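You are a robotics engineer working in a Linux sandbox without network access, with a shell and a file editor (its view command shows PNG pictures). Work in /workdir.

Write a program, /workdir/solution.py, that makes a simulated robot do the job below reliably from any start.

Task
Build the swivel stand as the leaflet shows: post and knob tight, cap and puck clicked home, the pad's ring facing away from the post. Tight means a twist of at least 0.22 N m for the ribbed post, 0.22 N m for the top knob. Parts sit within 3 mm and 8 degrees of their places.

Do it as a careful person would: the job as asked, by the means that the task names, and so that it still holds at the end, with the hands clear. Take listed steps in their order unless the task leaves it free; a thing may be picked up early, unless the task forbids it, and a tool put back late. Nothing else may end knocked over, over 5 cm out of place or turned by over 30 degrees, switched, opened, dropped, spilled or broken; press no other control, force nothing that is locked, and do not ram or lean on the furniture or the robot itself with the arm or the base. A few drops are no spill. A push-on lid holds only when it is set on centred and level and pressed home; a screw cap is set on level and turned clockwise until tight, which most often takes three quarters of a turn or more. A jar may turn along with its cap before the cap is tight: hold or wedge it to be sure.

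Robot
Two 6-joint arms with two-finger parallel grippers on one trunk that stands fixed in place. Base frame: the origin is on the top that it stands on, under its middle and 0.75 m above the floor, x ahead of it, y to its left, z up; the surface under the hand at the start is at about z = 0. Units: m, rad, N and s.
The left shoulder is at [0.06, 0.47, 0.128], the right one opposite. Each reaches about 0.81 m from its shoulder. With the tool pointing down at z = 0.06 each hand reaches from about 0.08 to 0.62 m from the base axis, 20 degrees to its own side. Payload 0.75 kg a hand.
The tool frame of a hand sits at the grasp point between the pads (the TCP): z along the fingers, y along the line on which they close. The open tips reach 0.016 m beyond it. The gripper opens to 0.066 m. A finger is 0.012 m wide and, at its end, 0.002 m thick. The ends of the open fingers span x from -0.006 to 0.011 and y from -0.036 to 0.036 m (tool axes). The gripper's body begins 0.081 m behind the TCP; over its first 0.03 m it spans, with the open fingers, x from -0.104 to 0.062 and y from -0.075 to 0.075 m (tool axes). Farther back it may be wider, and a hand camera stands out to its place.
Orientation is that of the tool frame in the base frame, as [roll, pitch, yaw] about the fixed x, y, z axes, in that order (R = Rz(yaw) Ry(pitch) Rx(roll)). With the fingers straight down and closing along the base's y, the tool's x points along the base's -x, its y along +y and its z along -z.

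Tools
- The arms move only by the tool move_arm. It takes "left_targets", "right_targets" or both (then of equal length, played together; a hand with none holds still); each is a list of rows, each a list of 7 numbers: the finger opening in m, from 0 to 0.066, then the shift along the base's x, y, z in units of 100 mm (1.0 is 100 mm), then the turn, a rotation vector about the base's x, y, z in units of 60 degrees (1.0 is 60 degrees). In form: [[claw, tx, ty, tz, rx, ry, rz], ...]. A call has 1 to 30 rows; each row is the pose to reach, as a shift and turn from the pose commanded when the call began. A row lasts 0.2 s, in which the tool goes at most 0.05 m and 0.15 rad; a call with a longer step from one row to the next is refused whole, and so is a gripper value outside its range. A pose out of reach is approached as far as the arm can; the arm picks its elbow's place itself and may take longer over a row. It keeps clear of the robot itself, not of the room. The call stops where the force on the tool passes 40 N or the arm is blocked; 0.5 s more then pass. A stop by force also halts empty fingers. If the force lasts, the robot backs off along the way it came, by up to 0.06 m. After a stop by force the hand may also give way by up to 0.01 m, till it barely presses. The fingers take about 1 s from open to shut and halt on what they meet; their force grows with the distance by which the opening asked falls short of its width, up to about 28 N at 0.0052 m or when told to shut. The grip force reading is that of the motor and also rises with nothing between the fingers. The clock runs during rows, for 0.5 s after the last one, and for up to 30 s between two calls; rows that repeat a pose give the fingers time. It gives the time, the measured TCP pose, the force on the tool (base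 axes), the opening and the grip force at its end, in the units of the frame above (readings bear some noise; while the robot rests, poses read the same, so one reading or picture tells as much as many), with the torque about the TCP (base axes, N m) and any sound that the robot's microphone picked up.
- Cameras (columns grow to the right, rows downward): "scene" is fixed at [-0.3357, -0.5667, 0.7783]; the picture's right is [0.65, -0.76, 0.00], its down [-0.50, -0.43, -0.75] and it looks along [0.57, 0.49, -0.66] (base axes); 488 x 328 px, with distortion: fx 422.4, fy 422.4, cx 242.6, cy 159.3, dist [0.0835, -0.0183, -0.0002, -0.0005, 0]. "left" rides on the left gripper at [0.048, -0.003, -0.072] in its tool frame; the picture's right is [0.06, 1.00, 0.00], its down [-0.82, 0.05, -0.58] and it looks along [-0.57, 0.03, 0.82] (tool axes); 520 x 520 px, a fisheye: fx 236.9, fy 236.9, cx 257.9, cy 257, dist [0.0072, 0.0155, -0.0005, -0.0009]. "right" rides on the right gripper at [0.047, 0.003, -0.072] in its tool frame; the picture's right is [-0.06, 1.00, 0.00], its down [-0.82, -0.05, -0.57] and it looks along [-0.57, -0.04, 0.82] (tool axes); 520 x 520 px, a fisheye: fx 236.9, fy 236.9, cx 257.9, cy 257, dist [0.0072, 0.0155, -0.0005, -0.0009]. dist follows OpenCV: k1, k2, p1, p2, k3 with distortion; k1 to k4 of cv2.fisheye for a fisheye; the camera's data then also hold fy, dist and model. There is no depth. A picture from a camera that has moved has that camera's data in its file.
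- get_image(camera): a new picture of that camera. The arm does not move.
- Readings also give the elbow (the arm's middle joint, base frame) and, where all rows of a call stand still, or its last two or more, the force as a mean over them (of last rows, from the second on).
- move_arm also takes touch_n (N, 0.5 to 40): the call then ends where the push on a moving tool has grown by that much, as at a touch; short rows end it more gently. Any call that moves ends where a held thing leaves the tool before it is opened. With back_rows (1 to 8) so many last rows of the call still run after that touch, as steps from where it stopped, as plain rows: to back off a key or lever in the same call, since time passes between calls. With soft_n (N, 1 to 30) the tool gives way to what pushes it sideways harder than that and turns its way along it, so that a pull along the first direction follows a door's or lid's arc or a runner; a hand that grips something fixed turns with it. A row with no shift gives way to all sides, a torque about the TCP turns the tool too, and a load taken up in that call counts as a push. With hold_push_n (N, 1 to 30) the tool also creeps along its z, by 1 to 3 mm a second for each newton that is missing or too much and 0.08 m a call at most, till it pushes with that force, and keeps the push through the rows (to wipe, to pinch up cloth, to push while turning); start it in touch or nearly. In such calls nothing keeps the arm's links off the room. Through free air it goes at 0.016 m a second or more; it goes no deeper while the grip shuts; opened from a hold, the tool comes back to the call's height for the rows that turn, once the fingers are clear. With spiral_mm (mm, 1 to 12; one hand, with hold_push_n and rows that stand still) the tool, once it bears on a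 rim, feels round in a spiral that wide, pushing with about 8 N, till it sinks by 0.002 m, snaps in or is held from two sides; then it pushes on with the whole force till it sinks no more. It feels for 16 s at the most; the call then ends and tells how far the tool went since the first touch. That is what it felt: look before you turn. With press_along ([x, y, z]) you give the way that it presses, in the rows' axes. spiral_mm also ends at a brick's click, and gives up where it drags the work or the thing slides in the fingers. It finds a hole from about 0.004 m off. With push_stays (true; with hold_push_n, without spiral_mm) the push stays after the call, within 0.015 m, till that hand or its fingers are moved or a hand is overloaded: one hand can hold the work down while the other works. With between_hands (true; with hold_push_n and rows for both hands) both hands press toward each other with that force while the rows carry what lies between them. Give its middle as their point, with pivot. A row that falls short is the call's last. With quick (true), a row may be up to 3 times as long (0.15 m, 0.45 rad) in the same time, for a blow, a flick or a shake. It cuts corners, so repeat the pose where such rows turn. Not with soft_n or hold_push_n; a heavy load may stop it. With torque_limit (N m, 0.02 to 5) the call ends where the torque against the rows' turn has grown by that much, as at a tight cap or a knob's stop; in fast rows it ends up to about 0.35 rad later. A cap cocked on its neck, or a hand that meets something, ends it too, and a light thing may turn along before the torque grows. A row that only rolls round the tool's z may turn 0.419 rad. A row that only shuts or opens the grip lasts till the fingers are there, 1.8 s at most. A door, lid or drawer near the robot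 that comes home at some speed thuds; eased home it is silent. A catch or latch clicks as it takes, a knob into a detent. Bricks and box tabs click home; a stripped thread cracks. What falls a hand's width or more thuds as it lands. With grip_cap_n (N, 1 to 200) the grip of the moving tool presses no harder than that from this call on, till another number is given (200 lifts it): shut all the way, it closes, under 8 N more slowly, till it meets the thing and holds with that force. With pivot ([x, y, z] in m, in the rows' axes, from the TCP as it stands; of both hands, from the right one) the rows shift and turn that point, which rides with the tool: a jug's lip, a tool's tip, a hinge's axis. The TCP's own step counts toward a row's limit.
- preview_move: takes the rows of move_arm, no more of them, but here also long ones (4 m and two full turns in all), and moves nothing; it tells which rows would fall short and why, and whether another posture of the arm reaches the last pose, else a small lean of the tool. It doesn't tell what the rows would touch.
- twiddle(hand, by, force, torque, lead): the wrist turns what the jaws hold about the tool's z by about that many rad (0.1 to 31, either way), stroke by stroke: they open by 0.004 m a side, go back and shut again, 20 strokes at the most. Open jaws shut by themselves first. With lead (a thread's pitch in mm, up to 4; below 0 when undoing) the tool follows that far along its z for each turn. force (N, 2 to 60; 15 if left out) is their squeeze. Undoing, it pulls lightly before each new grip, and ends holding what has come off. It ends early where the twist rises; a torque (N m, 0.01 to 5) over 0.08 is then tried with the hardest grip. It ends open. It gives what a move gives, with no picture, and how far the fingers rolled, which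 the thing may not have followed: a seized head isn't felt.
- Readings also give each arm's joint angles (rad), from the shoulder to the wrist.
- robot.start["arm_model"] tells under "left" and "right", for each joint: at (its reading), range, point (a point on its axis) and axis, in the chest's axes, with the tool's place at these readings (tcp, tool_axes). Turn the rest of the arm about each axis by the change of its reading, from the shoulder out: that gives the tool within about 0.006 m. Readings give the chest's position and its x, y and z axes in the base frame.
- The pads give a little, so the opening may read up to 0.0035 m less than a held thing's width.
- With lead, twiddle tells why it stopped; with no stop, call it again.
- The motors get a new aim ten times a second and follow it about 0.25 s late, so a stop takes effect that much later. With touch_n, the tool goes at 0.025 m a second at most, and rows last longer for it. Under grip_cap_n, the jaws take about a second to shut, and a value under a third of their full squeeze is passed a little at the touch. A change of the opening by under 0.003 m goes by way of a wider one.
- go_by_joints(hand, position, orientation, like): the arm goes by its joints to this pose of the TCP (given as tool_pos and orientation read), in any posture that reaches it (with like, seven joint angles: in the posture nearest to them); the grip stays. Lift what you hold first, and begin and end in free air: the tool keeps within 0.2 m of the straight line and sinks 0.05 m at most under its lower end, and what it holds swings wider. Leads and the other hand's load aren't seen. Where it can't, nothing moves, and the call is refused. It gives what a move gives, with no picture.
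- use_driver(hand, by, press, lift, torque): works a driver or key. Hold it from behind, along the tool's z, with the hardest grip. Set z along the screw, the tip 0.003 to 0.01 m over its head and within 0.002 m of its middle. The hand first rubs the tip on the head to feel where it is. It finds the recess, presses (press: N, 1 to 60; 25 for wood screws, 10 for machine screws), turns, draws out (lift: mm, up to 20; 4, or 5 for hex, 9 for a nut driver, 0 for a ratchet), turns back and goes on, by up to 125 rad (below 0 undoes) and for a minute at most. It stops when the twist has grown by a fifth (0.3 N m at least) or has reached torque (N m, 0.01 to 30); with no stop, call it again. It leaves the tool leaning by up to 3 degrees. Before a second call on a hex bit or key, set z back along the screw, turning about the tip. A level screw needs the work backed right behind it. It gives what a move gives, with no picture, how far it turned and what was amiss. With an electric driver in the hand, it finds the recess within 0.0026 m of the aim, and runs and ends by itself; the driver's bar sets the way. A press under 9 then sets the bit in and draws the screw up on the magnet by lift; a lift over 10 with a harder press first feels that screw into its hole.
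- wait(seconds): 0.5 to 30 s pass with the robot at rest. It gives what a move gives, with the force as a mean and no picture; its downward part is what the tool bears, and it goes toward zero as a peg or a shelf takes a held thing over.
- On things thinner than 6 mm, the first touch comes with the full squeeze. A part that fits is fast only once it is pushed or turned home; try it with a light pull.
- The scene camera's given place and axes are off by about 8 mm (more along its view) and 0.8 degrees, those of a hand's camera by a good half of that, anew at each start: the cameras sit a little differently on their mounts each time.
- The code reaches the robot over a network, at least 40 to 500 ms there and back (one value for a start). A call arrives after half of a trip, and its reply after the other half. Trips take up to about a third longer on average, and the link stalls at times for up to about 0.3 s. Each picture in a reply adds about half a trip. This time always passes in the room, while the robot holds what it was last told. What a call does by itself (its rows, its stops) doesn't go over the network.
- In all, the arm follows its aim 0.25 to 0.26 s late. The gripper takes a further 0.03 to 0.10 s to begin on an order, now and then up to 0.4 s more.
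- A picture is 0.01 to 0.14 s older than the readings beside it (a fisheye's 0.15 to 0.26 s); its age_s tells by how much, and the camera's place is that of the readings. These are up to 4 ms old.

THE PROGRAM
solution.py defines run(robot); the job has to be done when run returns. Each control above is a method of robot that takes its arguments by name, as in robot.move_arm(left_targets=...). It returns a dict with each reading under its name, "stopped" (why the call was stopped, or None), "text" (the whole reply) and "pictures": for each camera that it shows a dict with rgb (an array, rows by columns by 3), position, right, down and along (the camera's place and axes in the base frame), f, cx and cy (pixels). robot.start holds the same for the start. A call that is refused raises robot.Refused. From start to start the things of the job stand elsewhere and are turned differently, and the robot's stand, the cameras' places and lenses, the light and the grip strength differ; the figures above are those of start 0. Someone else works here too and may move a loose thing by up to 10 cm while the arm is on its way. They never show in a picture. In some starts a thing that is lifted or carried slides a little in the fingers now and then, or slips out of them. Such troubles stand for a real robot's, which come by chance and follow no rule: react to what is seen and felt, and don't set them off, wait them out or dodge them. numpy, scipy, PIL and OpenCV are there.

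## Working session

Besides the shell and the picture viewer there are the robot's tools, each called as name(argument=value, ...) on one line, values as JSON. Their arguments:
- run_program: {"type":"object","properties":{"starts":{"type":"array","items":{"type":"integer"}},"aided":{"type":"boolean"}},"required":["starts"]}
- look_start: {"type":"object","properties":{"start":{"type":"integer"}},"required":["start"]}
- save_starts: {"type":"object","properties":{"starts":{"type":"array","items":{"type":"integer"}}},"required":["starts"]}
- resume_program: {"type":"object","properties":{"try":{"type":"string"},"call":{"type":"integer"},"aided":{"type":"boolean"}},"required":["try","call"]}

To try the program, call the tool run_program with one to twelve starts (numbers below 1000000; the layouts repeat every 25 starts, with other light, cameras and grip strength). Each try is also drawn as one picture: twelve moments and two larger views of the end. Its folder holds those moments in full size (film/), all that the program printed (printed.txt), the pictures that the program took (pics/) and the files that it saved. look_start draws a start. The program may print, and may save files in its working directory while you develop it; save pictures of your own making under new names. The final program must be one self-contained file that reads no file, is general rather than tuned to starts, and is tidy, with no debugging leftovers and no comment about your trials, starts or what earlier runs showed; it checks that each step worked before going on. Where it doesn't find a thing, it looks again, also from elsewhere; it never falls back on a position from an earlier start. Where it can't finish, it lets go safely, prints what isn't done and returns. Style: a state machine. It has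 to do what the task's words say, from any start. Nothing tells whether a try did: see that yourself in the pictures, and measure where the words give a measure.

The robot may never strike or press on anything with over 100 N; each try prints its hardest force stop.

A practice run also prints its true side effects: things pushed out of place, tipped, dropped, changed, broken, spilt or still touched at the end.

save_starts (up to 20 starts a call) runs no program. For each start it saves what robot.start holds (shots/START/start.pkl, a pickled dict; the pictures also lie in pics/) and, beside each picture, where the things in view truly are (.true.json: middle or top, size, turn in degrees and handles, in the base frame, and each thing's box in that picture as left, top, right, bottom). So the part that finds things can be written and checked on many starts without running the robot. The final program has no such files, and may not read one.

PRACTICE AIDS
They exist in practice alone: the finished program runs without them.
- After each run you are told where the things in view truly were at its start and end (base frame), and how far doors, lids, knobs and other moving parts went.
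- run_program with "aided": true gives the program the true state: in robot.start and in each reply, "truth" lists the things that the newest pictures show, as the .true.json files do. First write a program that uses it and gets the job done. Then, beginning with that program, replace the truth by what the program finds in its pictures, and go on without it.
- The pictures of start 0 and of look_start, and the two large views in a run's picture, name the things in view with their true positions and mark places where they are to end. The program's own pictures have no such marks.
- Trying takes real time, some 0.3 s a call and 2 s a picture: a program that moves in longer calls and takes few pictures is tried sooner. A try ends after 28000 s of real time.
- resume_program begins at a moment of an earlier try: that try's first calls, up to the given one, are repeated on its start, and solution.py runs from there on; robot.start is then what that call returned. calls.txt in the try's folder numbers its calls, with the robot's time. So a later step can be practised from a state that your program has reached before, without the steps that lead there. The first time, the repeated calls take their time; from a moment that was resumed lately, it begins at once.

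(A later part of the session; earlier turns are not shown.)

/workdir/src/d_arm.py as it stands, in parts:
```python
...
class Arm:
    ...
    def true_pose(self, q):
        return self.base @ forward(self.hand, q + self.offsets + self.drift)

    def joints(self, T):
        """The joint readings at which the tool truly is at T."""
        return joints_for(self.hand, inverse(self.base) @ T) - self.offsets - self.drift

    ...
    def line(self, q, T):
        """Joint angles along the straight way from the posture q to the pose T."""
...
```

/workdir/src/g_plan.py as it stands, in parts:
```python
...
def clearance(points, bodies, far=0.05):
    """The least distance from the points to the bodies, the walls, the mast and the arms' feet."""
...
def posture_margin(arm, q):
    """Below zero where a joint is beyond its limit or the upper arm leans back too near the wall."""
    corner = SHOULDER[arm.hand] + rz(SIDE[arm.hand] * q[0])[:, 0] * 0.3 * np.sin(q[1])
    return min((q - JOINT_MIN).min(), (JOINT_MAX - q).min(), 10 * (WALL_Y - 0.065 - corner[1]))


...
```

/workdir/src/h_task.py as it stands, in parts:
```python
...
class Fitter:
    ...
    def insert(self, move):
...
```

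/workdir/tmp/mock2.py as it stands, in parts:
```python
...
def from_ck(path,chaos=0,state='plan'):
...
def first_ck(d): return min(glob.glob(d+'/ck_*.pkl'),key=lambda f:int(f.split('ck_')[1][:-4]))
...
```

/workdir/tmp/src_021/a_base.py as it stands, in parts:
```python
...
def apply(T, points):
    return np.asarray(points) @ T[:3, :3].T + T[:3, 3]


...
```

```bash
cd /workdir; cat src/i_job.py; cat tmp/mock.py tmp/mock2.py
```

```text
# ---------------------------------------------------------------- the state machine

SMALL = ("slug",) * 4 + ("trim", "glide", "glide", "puck", "cap", "knob")
# Things are sought in these rounds, the large ones first.
KIT = (SCENERY, ("plate", "cover", "collar", "link"), SMALL + ("post", "cradle", "socket"))
SITES = [p for p in itertools.product(np.arange(0.18, 0.27, 0.01), np.arange(-0.06, 0.02, 0.01), [0])
         if norm(p[:2] - SHOULDER["right"][:2]) < 0.495 and norm(p[:2] - SHOULDER["left"][:2]) < 0.53]
KEEP_OUT = {"slug": 0.086, "cover": 0.08, "trim": 0.09, "post": 0.11, "link": 0.13, "socket": 0.13}
MOST_TRIES = 14


def upright_at(places):
    return [pose(place, rz(a * DEG)) for place in places for a in ANY_TURN]


class Job(Fitter):
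    """Each state is a method that does its work and gives the next state."""

    def __init__(self, robot):
        super().__init__(robot)
        self.steps, self.site, self.move = leaflet_steps(), None, None

    @property
    def step(self):
        return next((step for step in self.steps if not step.done), None)

    def loose(self):
        return [body for body in self.others(self.part("plate")) if body.kind in GRIPS]

    def blockers(self, site):
        return [body for body in self.loose()
                if norm(apply(body.T, surface_points(body.solids))[:, :2] - site[:2]).min() < KEEP_OUT.get(body.kind, 0.105)]

    def free_places(self, body, arms):
        """Poses for the body on one free spot after another, the roomiest and nearest first."""
        others = self.others(body) + [Body("site", [disc(110, 0, 20, DARK)], pose(self.site))]
        outline, start = surface_points(body.solids), body.T[:3, 3]
        turned = [turned_on_table(body.solids, a * DEG) for a in ANY_TURN]
        enough = norm(apply(turned[0], outline)[:, :2]).max() + 0.04

        def merit(spot):
            room, head_room = clearance(spot[None], others, enough), clearance(spot[None] + 0.11 * UP, others, 0.15)
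            return 12 * room + 4 * head_room - norm(spot - start)

        spots, offered = [SHOULDER[arm.hand] * [1, 1, 0] + reach * rz(SIDE[arm.hand] * bearing)[:, 0] for arm in arms
                          for reach in np.arange(0.26, 0.48, 0.03) for bearing in np.arange(0, 1.4, 0.08)], [start]
        for spot in sorted(spots, key=merit, reverse=True):
            if norm(np.array(offered) - spot).min() > 0.06:
                offered.append(spot)
                yield [shifted(T, spot) for T in turned if clearance(apply(T, outline) + spot, others) > 0.015]

    def plan_aside(self, body):
        """A move of the body to a free spot, or else of a neighbour that may be in the way."""
        crowd = sorted(self.loose(), key=lambda other: norm(other.T[:3, 3] - body.T[:3, 3]))[:3]
        moves = (self.plan_move(other, places) for other in crowd if self.plan_move(other, [other.T])
                 for places in itertools.islice(self.free_places(other, self.arms), 8) if other.kind != "pad")
        return next(filter(None, moves), None)

    # ---- states

    def survey(self):
        world, photos = self.world, []
        self.park(self.arms[1])
        for arm in self.arms:
            for view in VIEWS:
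                self.travel(arm, hand_pose(arm.hand, *view))
                photos.append(self.photograph(arm))
            self.park(arm)
        world.calibrate(photos)
        for kind in sum(KIT, ()):
            world.lose(Body(kind, SHAPES[kind], pose()))
        self.stow_pad(Body("pad", SHAPES["pad"], pose()))
        for rounds in ([SMALL + ("plate", "cover")], KIT):
            for body in world.bodies:
                body.missed = not body.parent
            for kinds in rounds:
                self.locate([body for body in world.bodies if body.kind in kinds], photos, 0.45)
            for photo in photos:
                world.absorb([photo])
        return self.plan

    def search(self):
        """Look from one place after another, the nearest first, until the missed thing is found."""
        body = self.world.missed()[0]
        views = [(arm, hand_pose(arm.hand, *view)) for arm in self.arms for view in VIEWS]
        for arm, view in sorted(views, key=lambda v: norm(apply(v[1], (-0.08, 0, 0.2)) - body.T[:3, 3])):
            if clearance(apply(view, hand_points(OPEN)), self.world.bodies) > 0.03:
                self.park(self.mate(arm))
                self.travel(arm, view, OPEN)
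                self.look(arm)
            if not body.missed:
                return self.plan
        print(f"The {body.kind} can't be found.")
        return self.finish

    def plan(self):
        checkpoint(self, "plan")  # DEV
        if self.hears("pop"):
            self.hears("snap")
            next(step for step in self.steps if step.kind == "cap").done = False
        plate, step = self.part("plate"), self.step
        if self.world.missed():
            return self.search
        if step is None:
            return self.finish
        if self.site is None:
            self.site = min(map(np.array, SITES), key=lambda p: len(self.blockers(p)) + norm(p - (0.21, -0.01, 0)))
        if norm(plate.T[:3, 3] - self.site) > 0.022:
            blockers = self.blockers(self.site)
            self.move = self.plan_aside(blockers[0]) if blockers else self.plan_move(plate, self.stand_goals(self.site))
        else:
            goals = self.goals(step)
            step.body = step.body or min((b for b in self.loose() if b.kind == step.kind), key=lambda b: norm(b.T[:3, 3] - goals[0][:3, 3]))
            self.move = self.plan_move(step.body, goals, step) or self.plan_aside(step.body)
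        step.moves += 1
        if not self.move or step.moves > MOST_TRIES:
            note("SETBACK", "no way")  # DEV
            print(f"No way is found to go on with the {step.name}.")
            return self.finish
        return self.take

    def take(self):
        move, step = self.move, self.move.step
        self.grasp(move)
        if step and step.fixing != "rests" and step.sits(above=step.entries[0] - 1.5):
            move.seat, move.eyes = step.nearest_seat(move.body.local), (move.arm,)
            return self.tighten if step.fixing == "screws" else self.click
        self.lift(move)
        return self.fit if step else self.put_down

    def put_down(self):
        self.park(self.mate(self.move.arm))
        self.set_down(self.move.arm, self.move.body, self.move.goals)
        note("   set down", truth_offset(self.move.body))  # DEV
        return self.plan

    def put_back(self):
        """Return the held part to where it lay, or to a free spot, so that it can be gripped anew."""
        move = self.move
        if move.body.kind == "pad":
            move.step = replace(PAD_IN_HOLDER, body=move.body)
            return self.fit
        origin, outline = standing(move.origin), surface_points(move.body.solids)
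        free = clearance(apply(origin, outline), self.others(move.body)) > 0.01
        move.step, move.goals = None, [origin] * int(free) + next(self.free_places(move.body, [move.arm]))
        return self.put_down

    def fit(self):
        checkpoint(self, "fit")  # DEV
        move = self.move
        if move.step in self.steps and (move.tries > 2 or self.part("plate").missed or not move.held_well()):
            return self.put_back
        self.hears("snap")
        self.bring(move)
        self.insert(move)
        return {"rests": self.let_go, "screws": self.tighten, "clicks": self.click}[move.step.fixing]

    def tighten(self):
        self.screw(self.move)
        return self.let_go

    def click(self):
        arm, body = self.move.arm, self.move.body
        for force in (12, 19, 26):
            arm.press(force)
            note("   press", force, arm.T[2, 3] * 1e3, arm.reply[arm.hand + "_force"], true_of(body.kind, 0))  # DEV
            if self.hears("snap"):
                return self.let_go
        if self.held(arm):
            raise Setback(f"the {body.kind} does not click")
        return self.let_go

    def let_go(self):
        move = self.move
        if move.body.kind == "socket":
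            move.seat = pose(move.seat[:3, 3])  # It is the same either way round, and the pad's turn counts from it.
        self.release(move.arm, move.body, self.part(move.step.carrier), move.seat)
        return self.check

    def check(self):
        body, step, seat = self.move.body, self.move.step, self.move.seat
        stuck = [shifted(seat, height * MM * UP) for height in np.arange(0, step.entries[-1] + 3, 4)]
        seen = self.look(*self.move.eyes, guesses={body: (stuck + strayed(body)[0], spread(1, 4, 2, 3))})
        note("   seen", seen[body], twist_between(seat, body.local) * 1e3, true_of(body.kind, body.T[:3, 3]))  # DEV
        if seen[body] < 0.2 < seen[self.part("plate")]:
            self.world.lose(body)
        if seen[body] < 0.2 or not step.sits():
            raise Setback(f"the {step.name} does not sit right")
        step.done = True
        return self.plan

    def recover(self):
        """Get the hands clear and look; then go on with the part that is still held, if any."""
        move, step = self.move, self.step or self.steps[-1]
        step.setbacks += 1
        if step.setbacks > MOST_TRIES:
            return self.finish
        for arm in self.arms:
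            self.get_clear(arm)
        if not self.world.bodies:
            return self.survey
        self.look(*self.arms)
        if not move or not self.held(move.arm):
            return self.plan
        move.tries += 1
        return self.fit if move.step else self.put_back if move.tries > 2 else self.put_down

    def finish(self):
        for arm in self.arms:
            self.park(arm)
        print("Not done:", [step.name for step in self.steps if not step.done])


def work(robot, job, state):
    while state:
        try:
            state = state()
        except (Setback, robot.Refused) as trouble:
            note("SETBACK", trouble)  # DEV
            state = None if state == job.finish else job.recover
import sys; sys.path.insert(0,'/workdir')
import dev, json, collections
from dev import *
REF=pickle.load(open('/workdir/runs/014_start5/ck_37.pkl','rb'))
def layout(s):
    T=[]; src=[json.load(open(f))['things'] for f in glob.glob(f'/workdir/shots/{s}/pics/*.true.json')]
    if os.path.exists(f'/workdir/shots/{s}/full.json'): src=[json.load(open(f'/workdir/shots/{s}/full.json'))]
    for things in src:
        for t in things:
            if not any(u['name']==t['name'] and norm(np.array(u['centre'])-t['centre'])<.01 for u in T): T.append(t)
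    return T
class Mock:
    class Refused(Exception): pass
    def __init__(s,st,chaos):
        s.r0=pickle.load(open(f'/workdir/shots/{st}/start.pkl','rb')); s.T={h:readpose(s.r0,h) for h in HANDS}; s.w={h:OPEN for h in HANDS}; s.n=0; s.clock=0; s.truth=None; s.turned=collections.Counter(); s.job=None; s.q={}; s.tq=0.1
        s.start=s.reply(); s.start['pictures']=s.r0['pictures']; s.rng=np.random.default_rng(st+100*chaos); s.chaos=chaos; s.photos=0
    def reply(s,stopped=None):
        r=dict(stopped=stopped,text='a click',clock=s.clock,heard='snap'+('pop' if s.job and s.job.move and s.job.move.body.kind in('socket','pad') else ''))
        for h in HANDS:
            a=joints_for(h,s.T[h]); s.q[h]=np.clip(s.q.get(h,a),a-SLACK,a+SLACK); T=forward(h,s.q[h])
            r.update({h+'_tool_pos':T[:3,3],h+'_orientation':Rotation.from_matrix(T[:3,:3]).as_euler('xyz'),h+'_grip_width':s.w[h],h+'_force':[0,0,0],h+'_torque':[0,0,s.tq]})
        return r
    def go_by_joints(s,hand,position,orientation,like):
        s.n+=1; s.T[hand]=pose(position,Rotation.from_euler('xyz',orientation).as_matrix()); return s.reply()
    def move_arm(s,**kw):
        s.n+=1; (k,rows),=[x for x in kw.items() if 'targets' in x[0]]; h=k[:-8]; T0=s.T[h]; assert 0<len(rows)<=30; stop=None
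        for i,w in enumerate(np.array(rows)):
            T=nudged(T0,np.r_[w[1:4]/10,w[4:]*60*DEG]); d=twist_between(s.T[h],T); roll=d[3:]@T[:3,2]
            assert norm(d[:3])<=.05 and (norm(d[3:])<=.15 or norm(d[3:])<min(.419,abs(roll)+.002)),d
            assert joint_margin(h,T)>-0.12,(h,joints_for(h,T))
            s.T[h]=T; m=s.job.move; a=joints_for(h,T); s.q[h]=np.clip(s.q[h],a-SLACK,a+SLACK)
            s.w[h]=w[0] if w[0] or not m else m.grip.width*MM
            if not w[0] and m and m.step and m.step.fixing=='screws' and norm(d[:3])<1e-4: s.turned[m.body.kind]+=roll; s.tq=.1 if s.turned[m.body.kind]<20 else .6
            if s.chaos and s.rng.uniform()<0.002: stop='stopped by chaos'; break
        s.clock+=.2*len(rows)+.8
        return s.reply(stop)
dev.find_mount=lambda p,given,o: given
Arm.press=lambda s,f: s.play(s.timed([np.r_[(s.q+s.bias)[:5],s.aim[5]]],.3))
dev.checkpoint=lambda *a: None
class MJ(Job):
    def look(s,*arms,guesses=None):
        arm=arms[0]; R=arm.robot; R.photos+=len(arms); R.n+=len(arms)
        for b in s.world.missed():
            if R.rng.uniform()<.5: b.missed=False
        if R.chaos and R.rng.uniform()<0.03:
            roots=[b for b in s.world.bodies if not b.parent and b.kind in GRIPS]; b=s.part('plate') if R.rng.uniform()<.5 and not s.part('plate').parent else roots[R.rng.integers(len(roots))]; old=b.local
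            for _ in range(20):
                b.local=shifted(old,rz(R.rng.uniform(0,7))[:,0]*R.rng.uniform(.03,.1))
                if clearance(apply(b.T,surface_points(b.solids)),s.others(b))>.01 and clearance(apply(arm.T,hand_points(arm.width)),s.world.group(b))>.005: s.log.append(f'<{b.kind} moved>'); break
                b.local=old
        return {b:0.8 for b in s.world.bodies}
    def bring(s,m):
        super().bring(m); a=m.eyes[-1]; v=apply(a.T,a.mount[:3,3])-(s.part(m.step.carrier).T@m.seat)[:3,3]-m.step.entries[-1]*MM*UP
        if len(m.eyes)<2: s.log.append('(blind)')
        elif os.environ.get('V'): s.log.append(f'({norm(v)*100:.0f},{np.arctan2(v[1],v[0])/DEG:.0f},{np.arcsin(unit(v)[2])/DEG:.0f},r{a.q[5]:.1f})')
    def take(s):
        m=s.move; s.log.append(f"{m.body.kind}{'' if m.step else '>'}:{m.arm.hand[0]}{round(tilt_of(m.tool)/DEG) or ''}"); return super().take()
def trial(st,chaos=0):
    R=Mock(st,chaos); ROBOT[:]=[R]; J=R.job=MJ(R); J.log=[]; W=J.world; T=layout(st)
    dev.note=lambda *a: J.log.append('!'+str(a[1])[:45]) if a[0]=='SETBACK' else None
    dev.print=lambda *a: J.log.append(' '.join(map(str,a)))
    for b in truth_bodies(T):
        if b.kind=='pad': h=Body('holder',SHAPES['holder'],None); W.put(h,None,standing(b.T),spread(1)); W.put(b,h,pose(7*MM*UP),spread(1))
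        else: W.put(b,None,b.T,spread(1))
    lf=[t for t in T if 'leaflet' in t['name']]; L=REF.part('leaflet').T
    if lf: L=pose(np.r_[lf[0]['centre'][:2],0],rz((lf[0]['yaw']+96)*DEG))@pose((-.601,.001,0))@L
    W.put(Body('leaflet',SHAPES['leaflet'],None),None,L,spread(1))
    for k in (collections.Counter(sum(KIT,()))-collections.Counter(b.kind for b in W.bodies)).elements():
        J.log.append('?'+k); b=Body(k,SHAPES[k],None)
        if k=='holder': W.put(b,None,REF.part('holder').T,spread(1)); W.put(Body('pad',SHAPES['pad'],None),b,pose(7*MM*UP),spread(1)); continue
        while True:
            b.local=shifted(REF.part(k).T,np.r_[R.rng.normal(0,.05,2),0])
            if clearance(apply(b.T,surface_points(b.solids)),W.bodies)>.03: break
        W.put(b,None,b.local,spread(1))
    t=time.time(); work(R,J,J.plan)
    print(st,f'cpu {time.time()-t:.0f} sim {R.clock:.0f} calls {R.n} ph {R.photos}',J.site[:2],' '.join(J.log),flush=True)
if __name__=='__main__':
    for st in eval(sys.argv[1]): trial(st,int((sys.argv+[0])[2]))
import sys; sys.path.insert(0,'/workdir/tmp')
from mock import *
def from_ck(path,chaos=0,state='plan'):
    J=pickle.load(open(path,'rb')); upgrade(J,path.split('/')[-2]); J.__class__=MJ; st=int(path.split('start')[1].split('/')[0]); R=Mock(st%25,chaos); ROBOT[:]=[R]; R.job=J; J.log=[]; J.clues=[]
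    for old,new in zip(J.steps,leaflet_steps()):
        for k in ('seat','entries','turns','fixing','carrier','frail'): setattr(old,k,getattr(new,k))
    for b in J.world.bodies: b.solids=SHAPES[b.kind]
    for a in J.arms: a.robot=R; R.T[a.hand]=forward(a.hand,a.q); R.q[a.hand]=a.q; a.aim=a.q.copy(); a.bias[:]=0; a.slack=SLACK.copy(); R.w[a.hand]=a.width
    def note(*a):
        if a[0]=='SETBACK' and J.log[-1:]!=['!'+str(a[1])[:45]]: J.log.append('!'+str(a[1])[:45])
        assert len(J.log)<90,J.log
    dev.note=note; dev.print=lambda *a: J.log.append(' '.join(map(str,a)))
    t=time.time(); work(R,J,getattr(J,state))
    print(st,f'cpu {time.time()-t:.0f} sim {R.clock:.0f}',J.site[:2],' '.join(J.log),flush=True); return J
def first_ck(d): return min(glob.glob(d+'/ck_*.pkl'),key=lambda f:int(f.split('ck_')[1][:-4]))
if __name__=='__main__':
    for p in sys.argv[1:]: from_ck(p if p.endswith('.pkl') else first_ck(p),int(os.environ.get('CHAOS',0)))
```

```bash
cd /workdir; cat src/e_world.py; cat dev.py
```

```text
# ---------------------------------------------------------------- what is known of the scene

TABLE_LOW, TABLE_HIGH = np.array([-0.05, -0.60]), np.array([0.71, 0.61])
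DRIFT = np.array([1.0, 1.2, 1.2, 2.5, 2.5, 2.5]) * 1e-3
ARM_PRIOR = np.r_[0.012, 0.012, 0.012, 0.045, 0.03, 0.035, DRIFT, [6 * MM] * 3, 0.004, 0.004, 0]
PINCH = np.array([3.0, 0, 11]) * MM
# How a part may have moved in the fingers between two looks, in the tool's axes.
SLIP = np.array([0.6 * MM, 0.15 * MM, 0.6 * MM, 0.3 * DEG, 1.5 * DEG, 0.3 * DEG])
SEEN = 0.4
SCENERY = ("leaflet", "holder")
FIXTURES = ((np.zeros(2), 0.06), (SHOULDER["left"][:2], 0.10), (SHOULDER["right"][:2], 0.10))


def spread(sideways, yaw=0.0, height=0.0, tilt=0.0):
    """Standard deviations of a pose, from mm and degrees."""
    return np.r_[np.array([sideways, sideways, height]) * MM, np.array([tilt, tilt, yaw]) * DEG]


def covariance(node, sigma):
    """Of a node's unknowns. A body's spread is given in its parent's axes, a held one's about the finger tips."""
    axes = np.eye(len(sigma))
    if isinstance(node, Body):
        axes = adjoint(inverse(node.local) @ pose(PINCH if isinstance(node.parent, Arm) else node.local[:3, 3]))
    return axes @ np.diag(sigma ** 2) @ axes.T


def strayed(body):
    """Poses on its parent to which a body may have moved a short way, and the spread about each."""
    if isinstance(body.parent, Arm):
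        slips = [(0, 0, a) for a in (0, 10, -10, 20, -20)] + [(4, 0, 0), (-4, 0, 0), (0, 4, 0), (0, -4, 0)]
        moves = [pose(PINCH + np.array([x, 0, z]) * MM, ry(a * DEG)) @ pose(-PINCH) for x, z, a in slips]
        return [move @ body.local for move in moves], 4 * SLIP
    if not body.parent:
        shifts = itertools.product((-8 * MM, 0, 8 * MM), (-8 * MM, 0, 8 * MM), [0])
        return [shifted(body.local, shift) for shift in shifts], spread(5, 8)
    if body.kind == "collar":
        return [body.local @ pose(R=rz(a * DEG)) for a in range(0, 360, 10)], spread(0.7, 6, 1, 1)
    if body.kind == "pad":
        return [body.local @ pose(R=rx(a * DEG)) for a in (0, 3, -3, 7, -7)], spread(0.7, 2, 2, 2)
    return [], None


def on_free_table(points):
    inside = ((points[..., :2] > TABLE_LOW) & (points[..., :2] < TABLE_HIGH)).all(-1)
    return inside & np.all([norm(points[..., :2] - middle) > radius for middle, radius in FIXTURES], axis=0)


def ground(camera, rays, height):
    """Where rays of the camera meet a level plane."""
    rays = rays @ camera[:3, :3].T
    return camera[:3, 3] + rays * ((height - camera[2, 3]) / np.minimum(rays[..., 2:], -0.05))


def small_blobs(photo):
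    """Rays to the middles of the small things that stand free on the table, and their likely heights."""
    count, labels, stats, middles = cv2.connectedComponentsWithStats((photo.clutter > 0.5).astype(np.uint8))
    cut = np.bincount(labels[cv2.erode(photo.free, np.ones((5, 5), np.uint8)) == 0], minlength=count) > 0
    camera, rays = photo.camera, photo.lens.rays(middles)
    places = ground(camera, rays, 7 * MM)
    distance = norm(places - camera[:3, 3])
    size = stats[:, 2:4].max(1) * distance / photo.lens.f
    dark = np.bincount(labels.ravel(), photo.colour[..., 0].ravel()) < 0.85 * stats[:, 4]
    good = (~cut & (size > 0.016) & (size < 0.058) & (stats[:, 4] > 0.4 * stats[:, 2] * stats[:, 3])
            & (distance < 1.8 * camera[2, 3]) & on_free_table(places))
    return rays[good], np.where(dark, 15 * MM, 9 * MM)[good, None]


class World:
    """The bodies, and one Kalman filter over their poses and the arms' errors."""

    def __init__(self, arms):
        self.arms, self.bodies, self.nodes, self.P, self.last_view = arms, [], [], np.zeros((0, 0)), {}
        for arm in arms:
            self.reset(arm, ARM_PRIOR)

    def reset(self, node, sigma):
        if node not in self.nodes:
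            node.slot = slice(len(self.P), len(self.P) + len(sigma))
            self.nodes, self.P = self.nodes + [node], np.pad(self.P, (0, len(sigma)))
        self.P[node.slot], self.P[:, node.slot] = 0, 0
        self.loosen(node, sigma)

    def loosen(self, node, sigma):
        self.P[node.slot, node.slot] += covariance(node, sigma)

    def group(self, body):
        return [other for other in self.bodies if other.rests_on(body)]

    def lumped(self, body):
        """The body and what it carries, as one."""
        return Body(body.kind, [s.moved(inverse(body.T) @ b.T) for b in self.group(body) for s in b.solids], body.T)

    def without(self, bodies):
        return [other for other in self.bodies if not any(other.rests_on(body) for body in bodies)]

    def put(self, body, parent, local, sigma):
        body.parent, body.local, body.missed = parent, local, False
        if body not in self.bodies:
            self.bodies.append(body)
        self.reset(body, sigma)

    def missed(self):
        return [body for body in self.bodies if body.missed]

    def lose(self, body):
        """The body is to be sought on the table; till it is found, the hands keep clear of where it was."""
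        self.put(body, None, standing(body.T) if isinstance(body.parent, Arm) else body.T, spread(4, 4))
        body.missed = True

    def effect(self, node, *posture):
        """The twist of a node, about the base's origin, for each of the filter's unknowns."""
        J = self.effect(node.parent) if node.parent else np.zeros((6, len(self.P)))
        J[:, node.slot] = node.effect(*posture)
        return J

    def correct(self, step):
        for node in self.nodes:
            node.correct(step[node.slot])

    def step(self, H, g, gone):
        """One Gauss-Newton step of an update that has already gone some way from the prior."""
        step = -np.linalg.solve(np.eye(len(g)) + self.P @ H, self.P @ g + gone)
        self.correct(step)
        return gone + step

    def calibrate(self, photos):
        """Find the arms' errors roughly, so that blobs seen in several photos fall on the same spots."""
        blobs = [small_blobs(photo) for photo in photos]
        source = np.repeat(np.arange(len(photos)), [len(rays) for rays, _ in blobs])
        gone = np.zeros(len(self.P))
        for scale in np.geomspace(30 * MM, 5 * MM, 24):
            places, J = [], []
            for photo, (rays, heights) in zip(photos, blobs):
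                camera, effect = photo.camera, self.effect(photo.arm, photo.q)
                for place in ground(camera, rays, heights):
                    sight = place - camera[:3, 3]
                    places.append(place[:2])
                    J.append(np.c_[np.eye(2), -sight[:2] / sight[2]] @ np.c_[np.eye(3), -skew(place)] @ effect)
            places, J = np.array(places), np.array(J)
            pairs = (source[:, None] != source) / (1 + (norm(places[:, None] - places) / scale) ** 2) ** 3
            pairs /= np.sqrt(np.outer(1 + pairs.sum(1), 1 + pairs.sum(1))) * (scale / 7) ** 2
            coupling = np.diag(pairs.sum(1)) - pairs
            H = sum(J[:, k].T @ coupling @ J[:, k] for k in (0, 1))
            gone = self.step(H, sum(J[:, k].T @ coupling @ places[:, k] for k in (0, 1)), gone)
        self.P = np.linalg.solve(np.eye(len(H)) + self.P @ H / 16, self.P)

    def forget(self, slot, kept, C):
        """Keep only a share of what is known of some unknowns, whose covariance is C when nothing is."""
        self.P[slot] *= kept
        self.P[:, slot] *= kept
        self.P[slot, slot] += C * (1 - kept ** 2)

    def wander(self, photo):
        """The part of an arm's error that hangs on its posture is forgotten as the arm moves on."""
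        arm = photo.arm
        kept = 0.97 * np.exp(-norm(photo.q - self.last_view.get(arm, np.inf)) / 0.4)
        self.forget(slice(arm.slot.start + 6, arm.slot.start + 12), kept, np.diag(DRIFT ** 2))
        arm.correct(np.r_[np.zeros(6), (kept - 1) * arm.drift, np.zeros(6)])
        self.last_view[arm] = photo.q

    def rattle(self, body, seat, play, kept=0.8):
        """The body may have moved within its play about its seat."""
        self.forget(body.slot, kept, covariance(body, play))
        body.local = nudged(seat, kept * twist_between(seat, body.local))

    def align(self, photos, doubtful):
        """Move everything onto the edges of the bodies not in doubt; gives the way gone, its weight and the views."""
        gone, present = np.zeros(len(self.P)), self.without(self.missed())
        for reach in (8, 4, 2):
            views = {photo: find_edges(photo, present, present, reach) for photo in photos}
            for _ in range(3):
                H, g = self.evidence(views, self.without(doubtful + self.missed()), reach / 2)
                gone = self.step(H, g, gone)
        return gone, H, views

    def absorb(self, photos, guesses=None):
        """Update everything from photos of one moment; gives the agreement of each body together with what it
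        carries. Guesses are further poses to try for bodies that don't look as expected."""
        for photo in photos:
            self.wander(photo)
        gone, H, views = self.align(photos, [])
        present = [body for body in self.without(self.missed()) if body.kind not in SCENERY]
        guesses = {body: strayed(body) for body in present} | (guesses or {})
        suspects = [body for body in present if guesses[body][0] and agreement(views, self.group(body)) < 0.58]
        if suspects:
            self.correct(-gone)
            gone = self.align(photos, suspects)[0]
            absent = [body for body in suspects if self.refit(photos, body, *guesses[body]) < 0.3]
            self.correct(-gone)
            gone, H, views = self.align(photos, absent)
        self.P = np.linalg.solve(np.eye(len(H)) + self.P @ H, self.P)
        self.P = (self.P + self.P.T) / 2
        seen = {body: agreement(views, self.group(body)) for body in present}
        for body in present:
            body.missed = not body.parent and agreement(views, self.group(body), least=20) < 0.25
        trace_photo(views, seen)  # DEV
        return {body: seen.get(body, 0.0) for body in self.bodies}

    def refit(self, photos, body, starts, sigma):
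        """Fit a body and what it carries to the photos from each start, and move it if one of them does clearly
        better than its present pose. Gives the best agreement."""
        group, present, fits = self.group(body), body.local, []
        near = [other for other in self.without(self.missed()) if norm(other.T[:2, 3] - body.T[:2, 3]) < 0.15]
        for start in [present] + starts:
            body.local = start
            prior = self.P[body.slot, body.slot] if start is present else covariance(body, sigma)
            gone = np.zeros(6)
            for reach in (10, 5, 2):
                views = {photo: find_edges(photo, group, near, reach) for photo in photos}
                for _ in range(2):
                    H, g = self.evidence(views, group, reach / 2)
                    step = -np.linalg.solve(np.eye(6) + prior @ H[body.slot, body.slot], prior @ g[body.slot] + gone)
                    body.correct(step)
                    gone += step
            fits.append((agreement(views, group, least=0), body.local))
        score, best = max(fits, key=lambda fit: fit[0])
        body.local = present
        if score < max(SEEN, fits[0][0]) + 0.12:
            return fits[0][0]
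        note("      refit", body.kind, fits[0][0], score, twist_between(present, best) * 1e3)  # DEV
        self.put(body, body.parent, best, sigma / 2)
        return score

    def evidence(self, views, bodies, scale):
        H, g = np.zeros_like(self.P), np.zeros(len(self.P))
        for photo, edges in views.items():
            camera, camera_effect = photo.camera, self.effect(photo.arm, photo.q)
            for body in bodies:
                outline, T = edges[body], body.T
                if len(outline.points) > 5:
                    A = adjoint(pose(-T[:3, 3])) @ (self.effect(body) - camera_effect)
                    own_H, own_g = outline.normal_equations(camera, T, scale)
                    soften = np.linalg.inv(np.eye(6) + own_H @ outline.bias(camera, T, photo.lens.f))
                    H, g = H + A.T @ soften @ own_H @ A, g + A.T @ soften @ own_g
        return H, g
import glob,pickle,sys,time
for f in sorted(glob.glob('/workdir/src/*.py')): exec(compile(open(f).read(),f,'exec'))
np.set_printoptions(precision=2,suppress=True,linewidth=200)
def readpose(r,h): return pose(r[h+'_tool_pos'],Rotation.from_euler('xyz',r[h+'_orientation']).as_matrix())
def campose(p): 
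    U,_,V=np.linalg.svd(np.stack([p['right'],p['down'],p['along']],1)); return pose(p['position'],U@V)
def sheet(ims,cols,path='/workdir/tmp/a.png'):
    ims=list(ims)
    while len(ims)%cols: ims.append(np.zeros_like(ims[0]))
    cv2.imwrite(path,np.vstack([np.hstack(ims[i:i+cols]) for i in range(0,len(ims),cols)]))
def overlay(rgb,lens,cam,E,k=2,gamma=0.6):
    im=cv2.resize((255*(rgb[...,::-1]/255.)**gamma).astype(np.uint8),None,fx=k,fy=k,interpolation=cv2.INTER_CUBIC)
    for b,e in E.items():
        u=lens.project(apply(inverse(cam)@b.T,e.points)); r=e.errors(cam,b.T)
        for (x,y),v in zip((u+.5)*k-.5,r): cv2.circle(im,(int(x*16),int(y*16)),16,(0,255,0) if abs(v)<.6 else (0,255,255) if abs(v)<1.2 else (0,0,255),-1,cv2.LINE_AA,4)
    return im
def crop_overlay(rgb,lens,cam,E,b,n=400,pad=12):
    u=lens.project(apply(inverse(cam)@b.T,E[b].points)) if len(E[b].points) else lens.project(apply(inverse(cam)@b.T,np.zeros((1,3))))
    c=(u.max(0)+u.min(0))/2; h=(u.max(0)-u.min(0)).max()/2+pad; k=n/2/h
    M=np.array([[k,0,n/2-k*c[0]],[0,k,n/2-k*c[1]]])
    im=cv2.warpAffine((255*(rgb[...,::-1]/255.)**.6).astype(np.uint8),M,(n,n),flags=cv2.INTER_CUBIC)
    for bb,e in E.items():
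        u=lens.project(apply(inverse(cam)@bb.T,e.points)); r=e.errors(cam,bb.T)
        for (x,y),v in zip(u*k+M[:,2],r): cv2.circle(im,(int(x*16),int(y*16)),18,(0,255,0) if abs(v)<.6 else (0,255,255) if abs(v)<1.2 else (0,0,255),-1,cv2.LINE_AA,4)
    return im[::-1,::-1].copy()
MOVES=[]
def trace_move(arm,start,goal,heading,run,free):
    MOVES.append(dict(h=arm.hand,start=start,goal=goal,heading=heading,run=run,free=free,q=arm.q,aim=arm.aim.copy(),bias=arm.bias.copy(),slack=arm.slack.copy(),F=np.r_[arm.reply[arm.hand+'_force'],arm.reply[arm.hand+'_torque']],t=arm.reply['clock']))
class Rec:
    "records every call, so that a try can be replayed offline"
    def __init__(s,robot,n=0):
        s.r=robot; s.start=robot.start; s.Refused=robot.Refused; s.n=n; s.f=open('rec.pkl','wb'); s.truth=robot.start.get('truth'); s.dump('start',{},robot.start)
    def dump(s,name,kw,r):
        r=dict(r); r['pictures']={c:{**p,'rgb':cv2.imencode('.png',p['rgb'])[1]} for c,p in (r.get('pictures') or {}).items()}
        pickle.dump((s.n,name,kw,r),s.f); s.f.flush()
    def __getattr__(s,name):
        if name.startswith('_') or name in('r',): raise AttributeError(name)
        def call(**kw):
            r=getattr(s.r,name)(**kw); s.n+=1; s.dump(name,kw,r)
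            if r.get('truth'): s.truth=r['truth']
            for line in r['text'].split('\n'):
                if name!='get_image' and not re.match(r'(clock|left_|right_|chest|stops so far|(left|right) joints allow)',line): note('      TEXT',line[:200])
            return r
        return call
    def __getstate__(s): return {'n':s.n}
    def __setstate__(s,d): s.__dict__.update(d)
def load_rec(d):
    f=open(d+'/rec.pkl','rb'); out=[]
    while True:
        try: out.append(pickle.load(f))
        except Exception: return out
def decoded(r):
    r=dict(r); r['pictures']={c:{**p,'rgb':cv2.imdecode(p['rgb'],1)} for c,p in r['pictures'].items()}; return r
class Replay:
    Refused=KeyError
    def __init__(s,d,n=None):
        s.L=load_rec(d); s.start=decoded(s.L[0][3]); s.n0=s.L[0][0]; s.n=s.n0 if n is None else n
    def __getattr__(s,name):
        if name.startswith('_') or name=='L': raise AttributeError(name)
        def call(**kw):
            s.n+=1; n,nm,k,r=s.L[s.n-s.n0]; assert nm==name,(n,nm,name); return decoded(r)
        return call
def trace_photo(*a): pass
NAMES={'round base plate':'plate','steel slug':'slug','base cover':'cover','silver trim ring':'trim','white glide ring':'glide','two armed collar':'collar','pinned link':'link','pad socket':'socket','ring marked pad':'pad','watch cradle':'cradle','ribbed post':'post','top knob':'knob','red pin cap':'cap','white watch puck':'puck'}
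def truth_bodies(T):
    B=[]
    for t in T:
        if t['name'] not in NAMES: continue
        k=NAMES[t['name']]; R=rz(t['yaw']*DEG); B.append(Body(k,SHAPES[k],pose(np.r_[t['centre'][:2],t['foot_top_z'][0]]+R[:,0]*{'collar':-0.0155,'link':0.0445}.get(k,0),R)))
    return B
def survey_of(d,n=16):
    R=Replay(d); A={h:Arm(R,h) for h in HANDS}; P=[]
    for k,name,kw,r in R.L:
        if name=='get_image' and len(P)<n: R.n=k-1; P.append(A[kw['camera']].photograph())
    import json
    return World(list(A.values())),P,truth_bodies(json.load(open(f'/workdir/shots/{int(d.split("start")[-1])%25}/pics/000_scene.true.json'))['things'])
import os,re
LOG=None
def note(*a):
    global LOG
    if LOG is None: LOG=open('notes.txt','w') if '/runs/' in os.getcwd() else sys.stdout
    print(f'[{ROBOT[0].n if ROBOT else ""}]',*[round(float(x),3) if isinstance(x,float) else x for x in a],file=LOG,flush=True)
ROBOT=[]
def trace_photo(views,ag):
    if ROBOT and '/runs/' in os.getcwd():
        for i,(photo,edges) in enumerate(views.items()):
            with open('looks.pkl','ab') as f: pickle.dump((ROBOT[0].n-len(views)+1+i,photo.camera,[(b.kind,b.T,isinstance(b.parent,Arm),e.points.astype('f'),e.errors(photo.camera,b.T).astype('f'),ag.get(b)) for b,e in edges.items()]),f)
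def true_of(kind,near):
    T=[t for t in (ROBOT[0].truth or []) if NAMES.get(t['name'])==kind]
    if T:
        t=min(T,key=lambda t:norm(np.array(t['centre'])-near)); return t['centre'],t['foot_top_z'],t['yaw'],t['tilt']
    return (None,)*4
def checkpoint(obj,tag):
    pickle.dump(obj,open(f'ck_{ROBOT[0].n}.pkl','wb')); note('CHECKPOINT',tag)
def upgrade(J,d):
    for a in J.arms:
        if not hasattr(a,'lens'):
            a.lens=Lens(pickle.load(open(f'/workdir/runs/{d}/rec.pkl','rb'))[3]['pictures'][a.hand]); a.view=free_view(a.lens,a.mount,OPEN,(520,520))
def restore(robot,d,n):
    obj=pickle.load(open(f'/workdir/runs/{d}/ck_{n}.pkl','rb')); robot=Rec(robot,n); ROBOT[:]=[robot]
    for a in obj.arms: a.robot=robot
    upgrade(obj,d)
    return obj
def show_looks(d,ns,cols=3,n=520,crop=None,dots=True):
    R={k:r for k,name,kw,r in load_rec(d) if name=='get_image'}; L={}; f=open(d+'/looks.pkl','rb')
    while True:
        try: x=pickle.load(f); L[x[0]]=x
        except Exception: break
    ims=[]
    for k in ns:
        k=max(j for j in R if j<=k); p=list(decoded(R[k])['pictures'].values())[0]; lens=Lens(p); cx,cy,h=crop or (260,260,260); s=n/2/h; M=np.array([[-s,0,n/2+s*cx],[0,-s,n/2+s*cy]])
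        im=cv2.warpAffine((255*(p['rgb'][...,::-1]/255.)**.65).astype(np.uint8),M,(n,n),flags=cv2.INTER_CUBIC)
        if k in L and dots:
            for kind,T,held,pts,err,ag in L[k][2]:
                for (x,y),v in zip(lens.project(apply(inverse(L[k][1])@T,pts))*-s+M[:,2],err): cv2.circle(im,(int(x*16),int(y*16)),13,(0,255,0) if abs(v)<.6 else (0,255,255) if abs(v)<1.2 else (0,0,255),-1,cv2.LINE_AA,4)
        cv2.putText(im,str(k),(3,18),0,.6,(0,255,255),1); ims.append(im)
    sheet(ims,cols)

def truth_offset(body,other=None):
    def err(body):
        B=[b for b in truth_bodies(ROBOT[0].truth or []) if b.kind==body.kind]
        return (body.T-min(B,key=lambda b:norm(b.T[:3,3]-body.T[:3,3])).T)[:3,3] if B else np.nan*UP
    return 'err '+str(((err(body)-(err(other) if other else 0))*1e3).round(1))+f' tilt {tilt_of(body.T)/DEG:.1f}/{true_of(body.kind,body.T[:3,3])[3]}'
def resumed(robot,d,n):
    J=restore(robot,d,n)
    for old,new in zip(J.steps,leaflet_steps()):
        for k in ('seat','entries','turns','fixing','carrier','frail'): setattr(old,k,getattr(new,k))
    for b in J.world.bodies: b.solids=SHAPES[b.kind]
    return J
```

```bash
cd /workdir; export OPENBLAS_NUM_THREADS=1; nproc; cat > tmp/dbg1.py <<'E'
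import sys; sys.path.insert(0,'/workdir/tmp')
from mock2 import *
old=dev.find_route
def fr(arm,goal,points,obstacles,floor):
    p=old(arm,goal,points,obstacles,floor)
    if p is None:
        print('start',arm.q,arm.T[:3,3],'goal',arm.joints(goal),goal[:3,3],[clearance(apply(T,points),obstacles) for T in (arm.T,goal)],apply(goal,points)[:,2].min())
        path=arm.line(arm.q,goal); print(np.array([posture_margin(arm,q) for q in path])); print(np.array([clearance(apply(arm.true_pose(q),points),obstacles) for q in path])*1e3)
        path=np.linspace(arm.q,arm.joints(goal),20); print(np.array([posture_margin(arm,q) for q in path])); print(np.array([clearance(apply(arm.true_pose(q),points),obstacles) for q in path])*1e3)
        sys.exit()
    return p
dev.find_route=fr
from_ck(first_ck('runs/021_start0'))
E
V=1 python3 tmp/dbg1.py
```

```text
2
start [-0.03 -0.28  1.82  0.08  1.58 -0.02] [0.33 0.47 0.24] goal [ 2.04  0.03  2.2  -0.83  0.87  0.27] [0.   0.1  0.08] [0.05, np.float64(0.035973908560052184)] 0.04969096031941202
[ 0.6   0.64  0.53  0.38  0.21  0.01 -0.2  -0.41 -0.6  -0.76 -0.87 -0.93 -0.93 -0.89 -0.8  -0.69 -0.56 -0.41 -0.26 -0.11  0.04  0.19  0.33  0.47  0.54  0.51  0.47]
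[50.   50.   50.   50.   50.   50.   50.   50.   50.   50.   50.   38.33 22.74 16.78  7.36 15.47 36.85 40.85 38.82 43.66 43.99 37.72 37.9  43.59 50.   43.63 35.97]
[0.56 0.59 0.63 0.57 0.52 0.48 0.46 0.44 0.44 0.45 0.47 0.5  0.54 0.58 0.62 0.62 0.59 0.55 0.51 0.47]
[ 50.    50.    50.    50.    50.    50.    50.    50.    50.     8.04 -18.15 -38.34 -38.24 -39.56 -41.82 -34.96 -11.54 -28.6   15.87  35.97]
```

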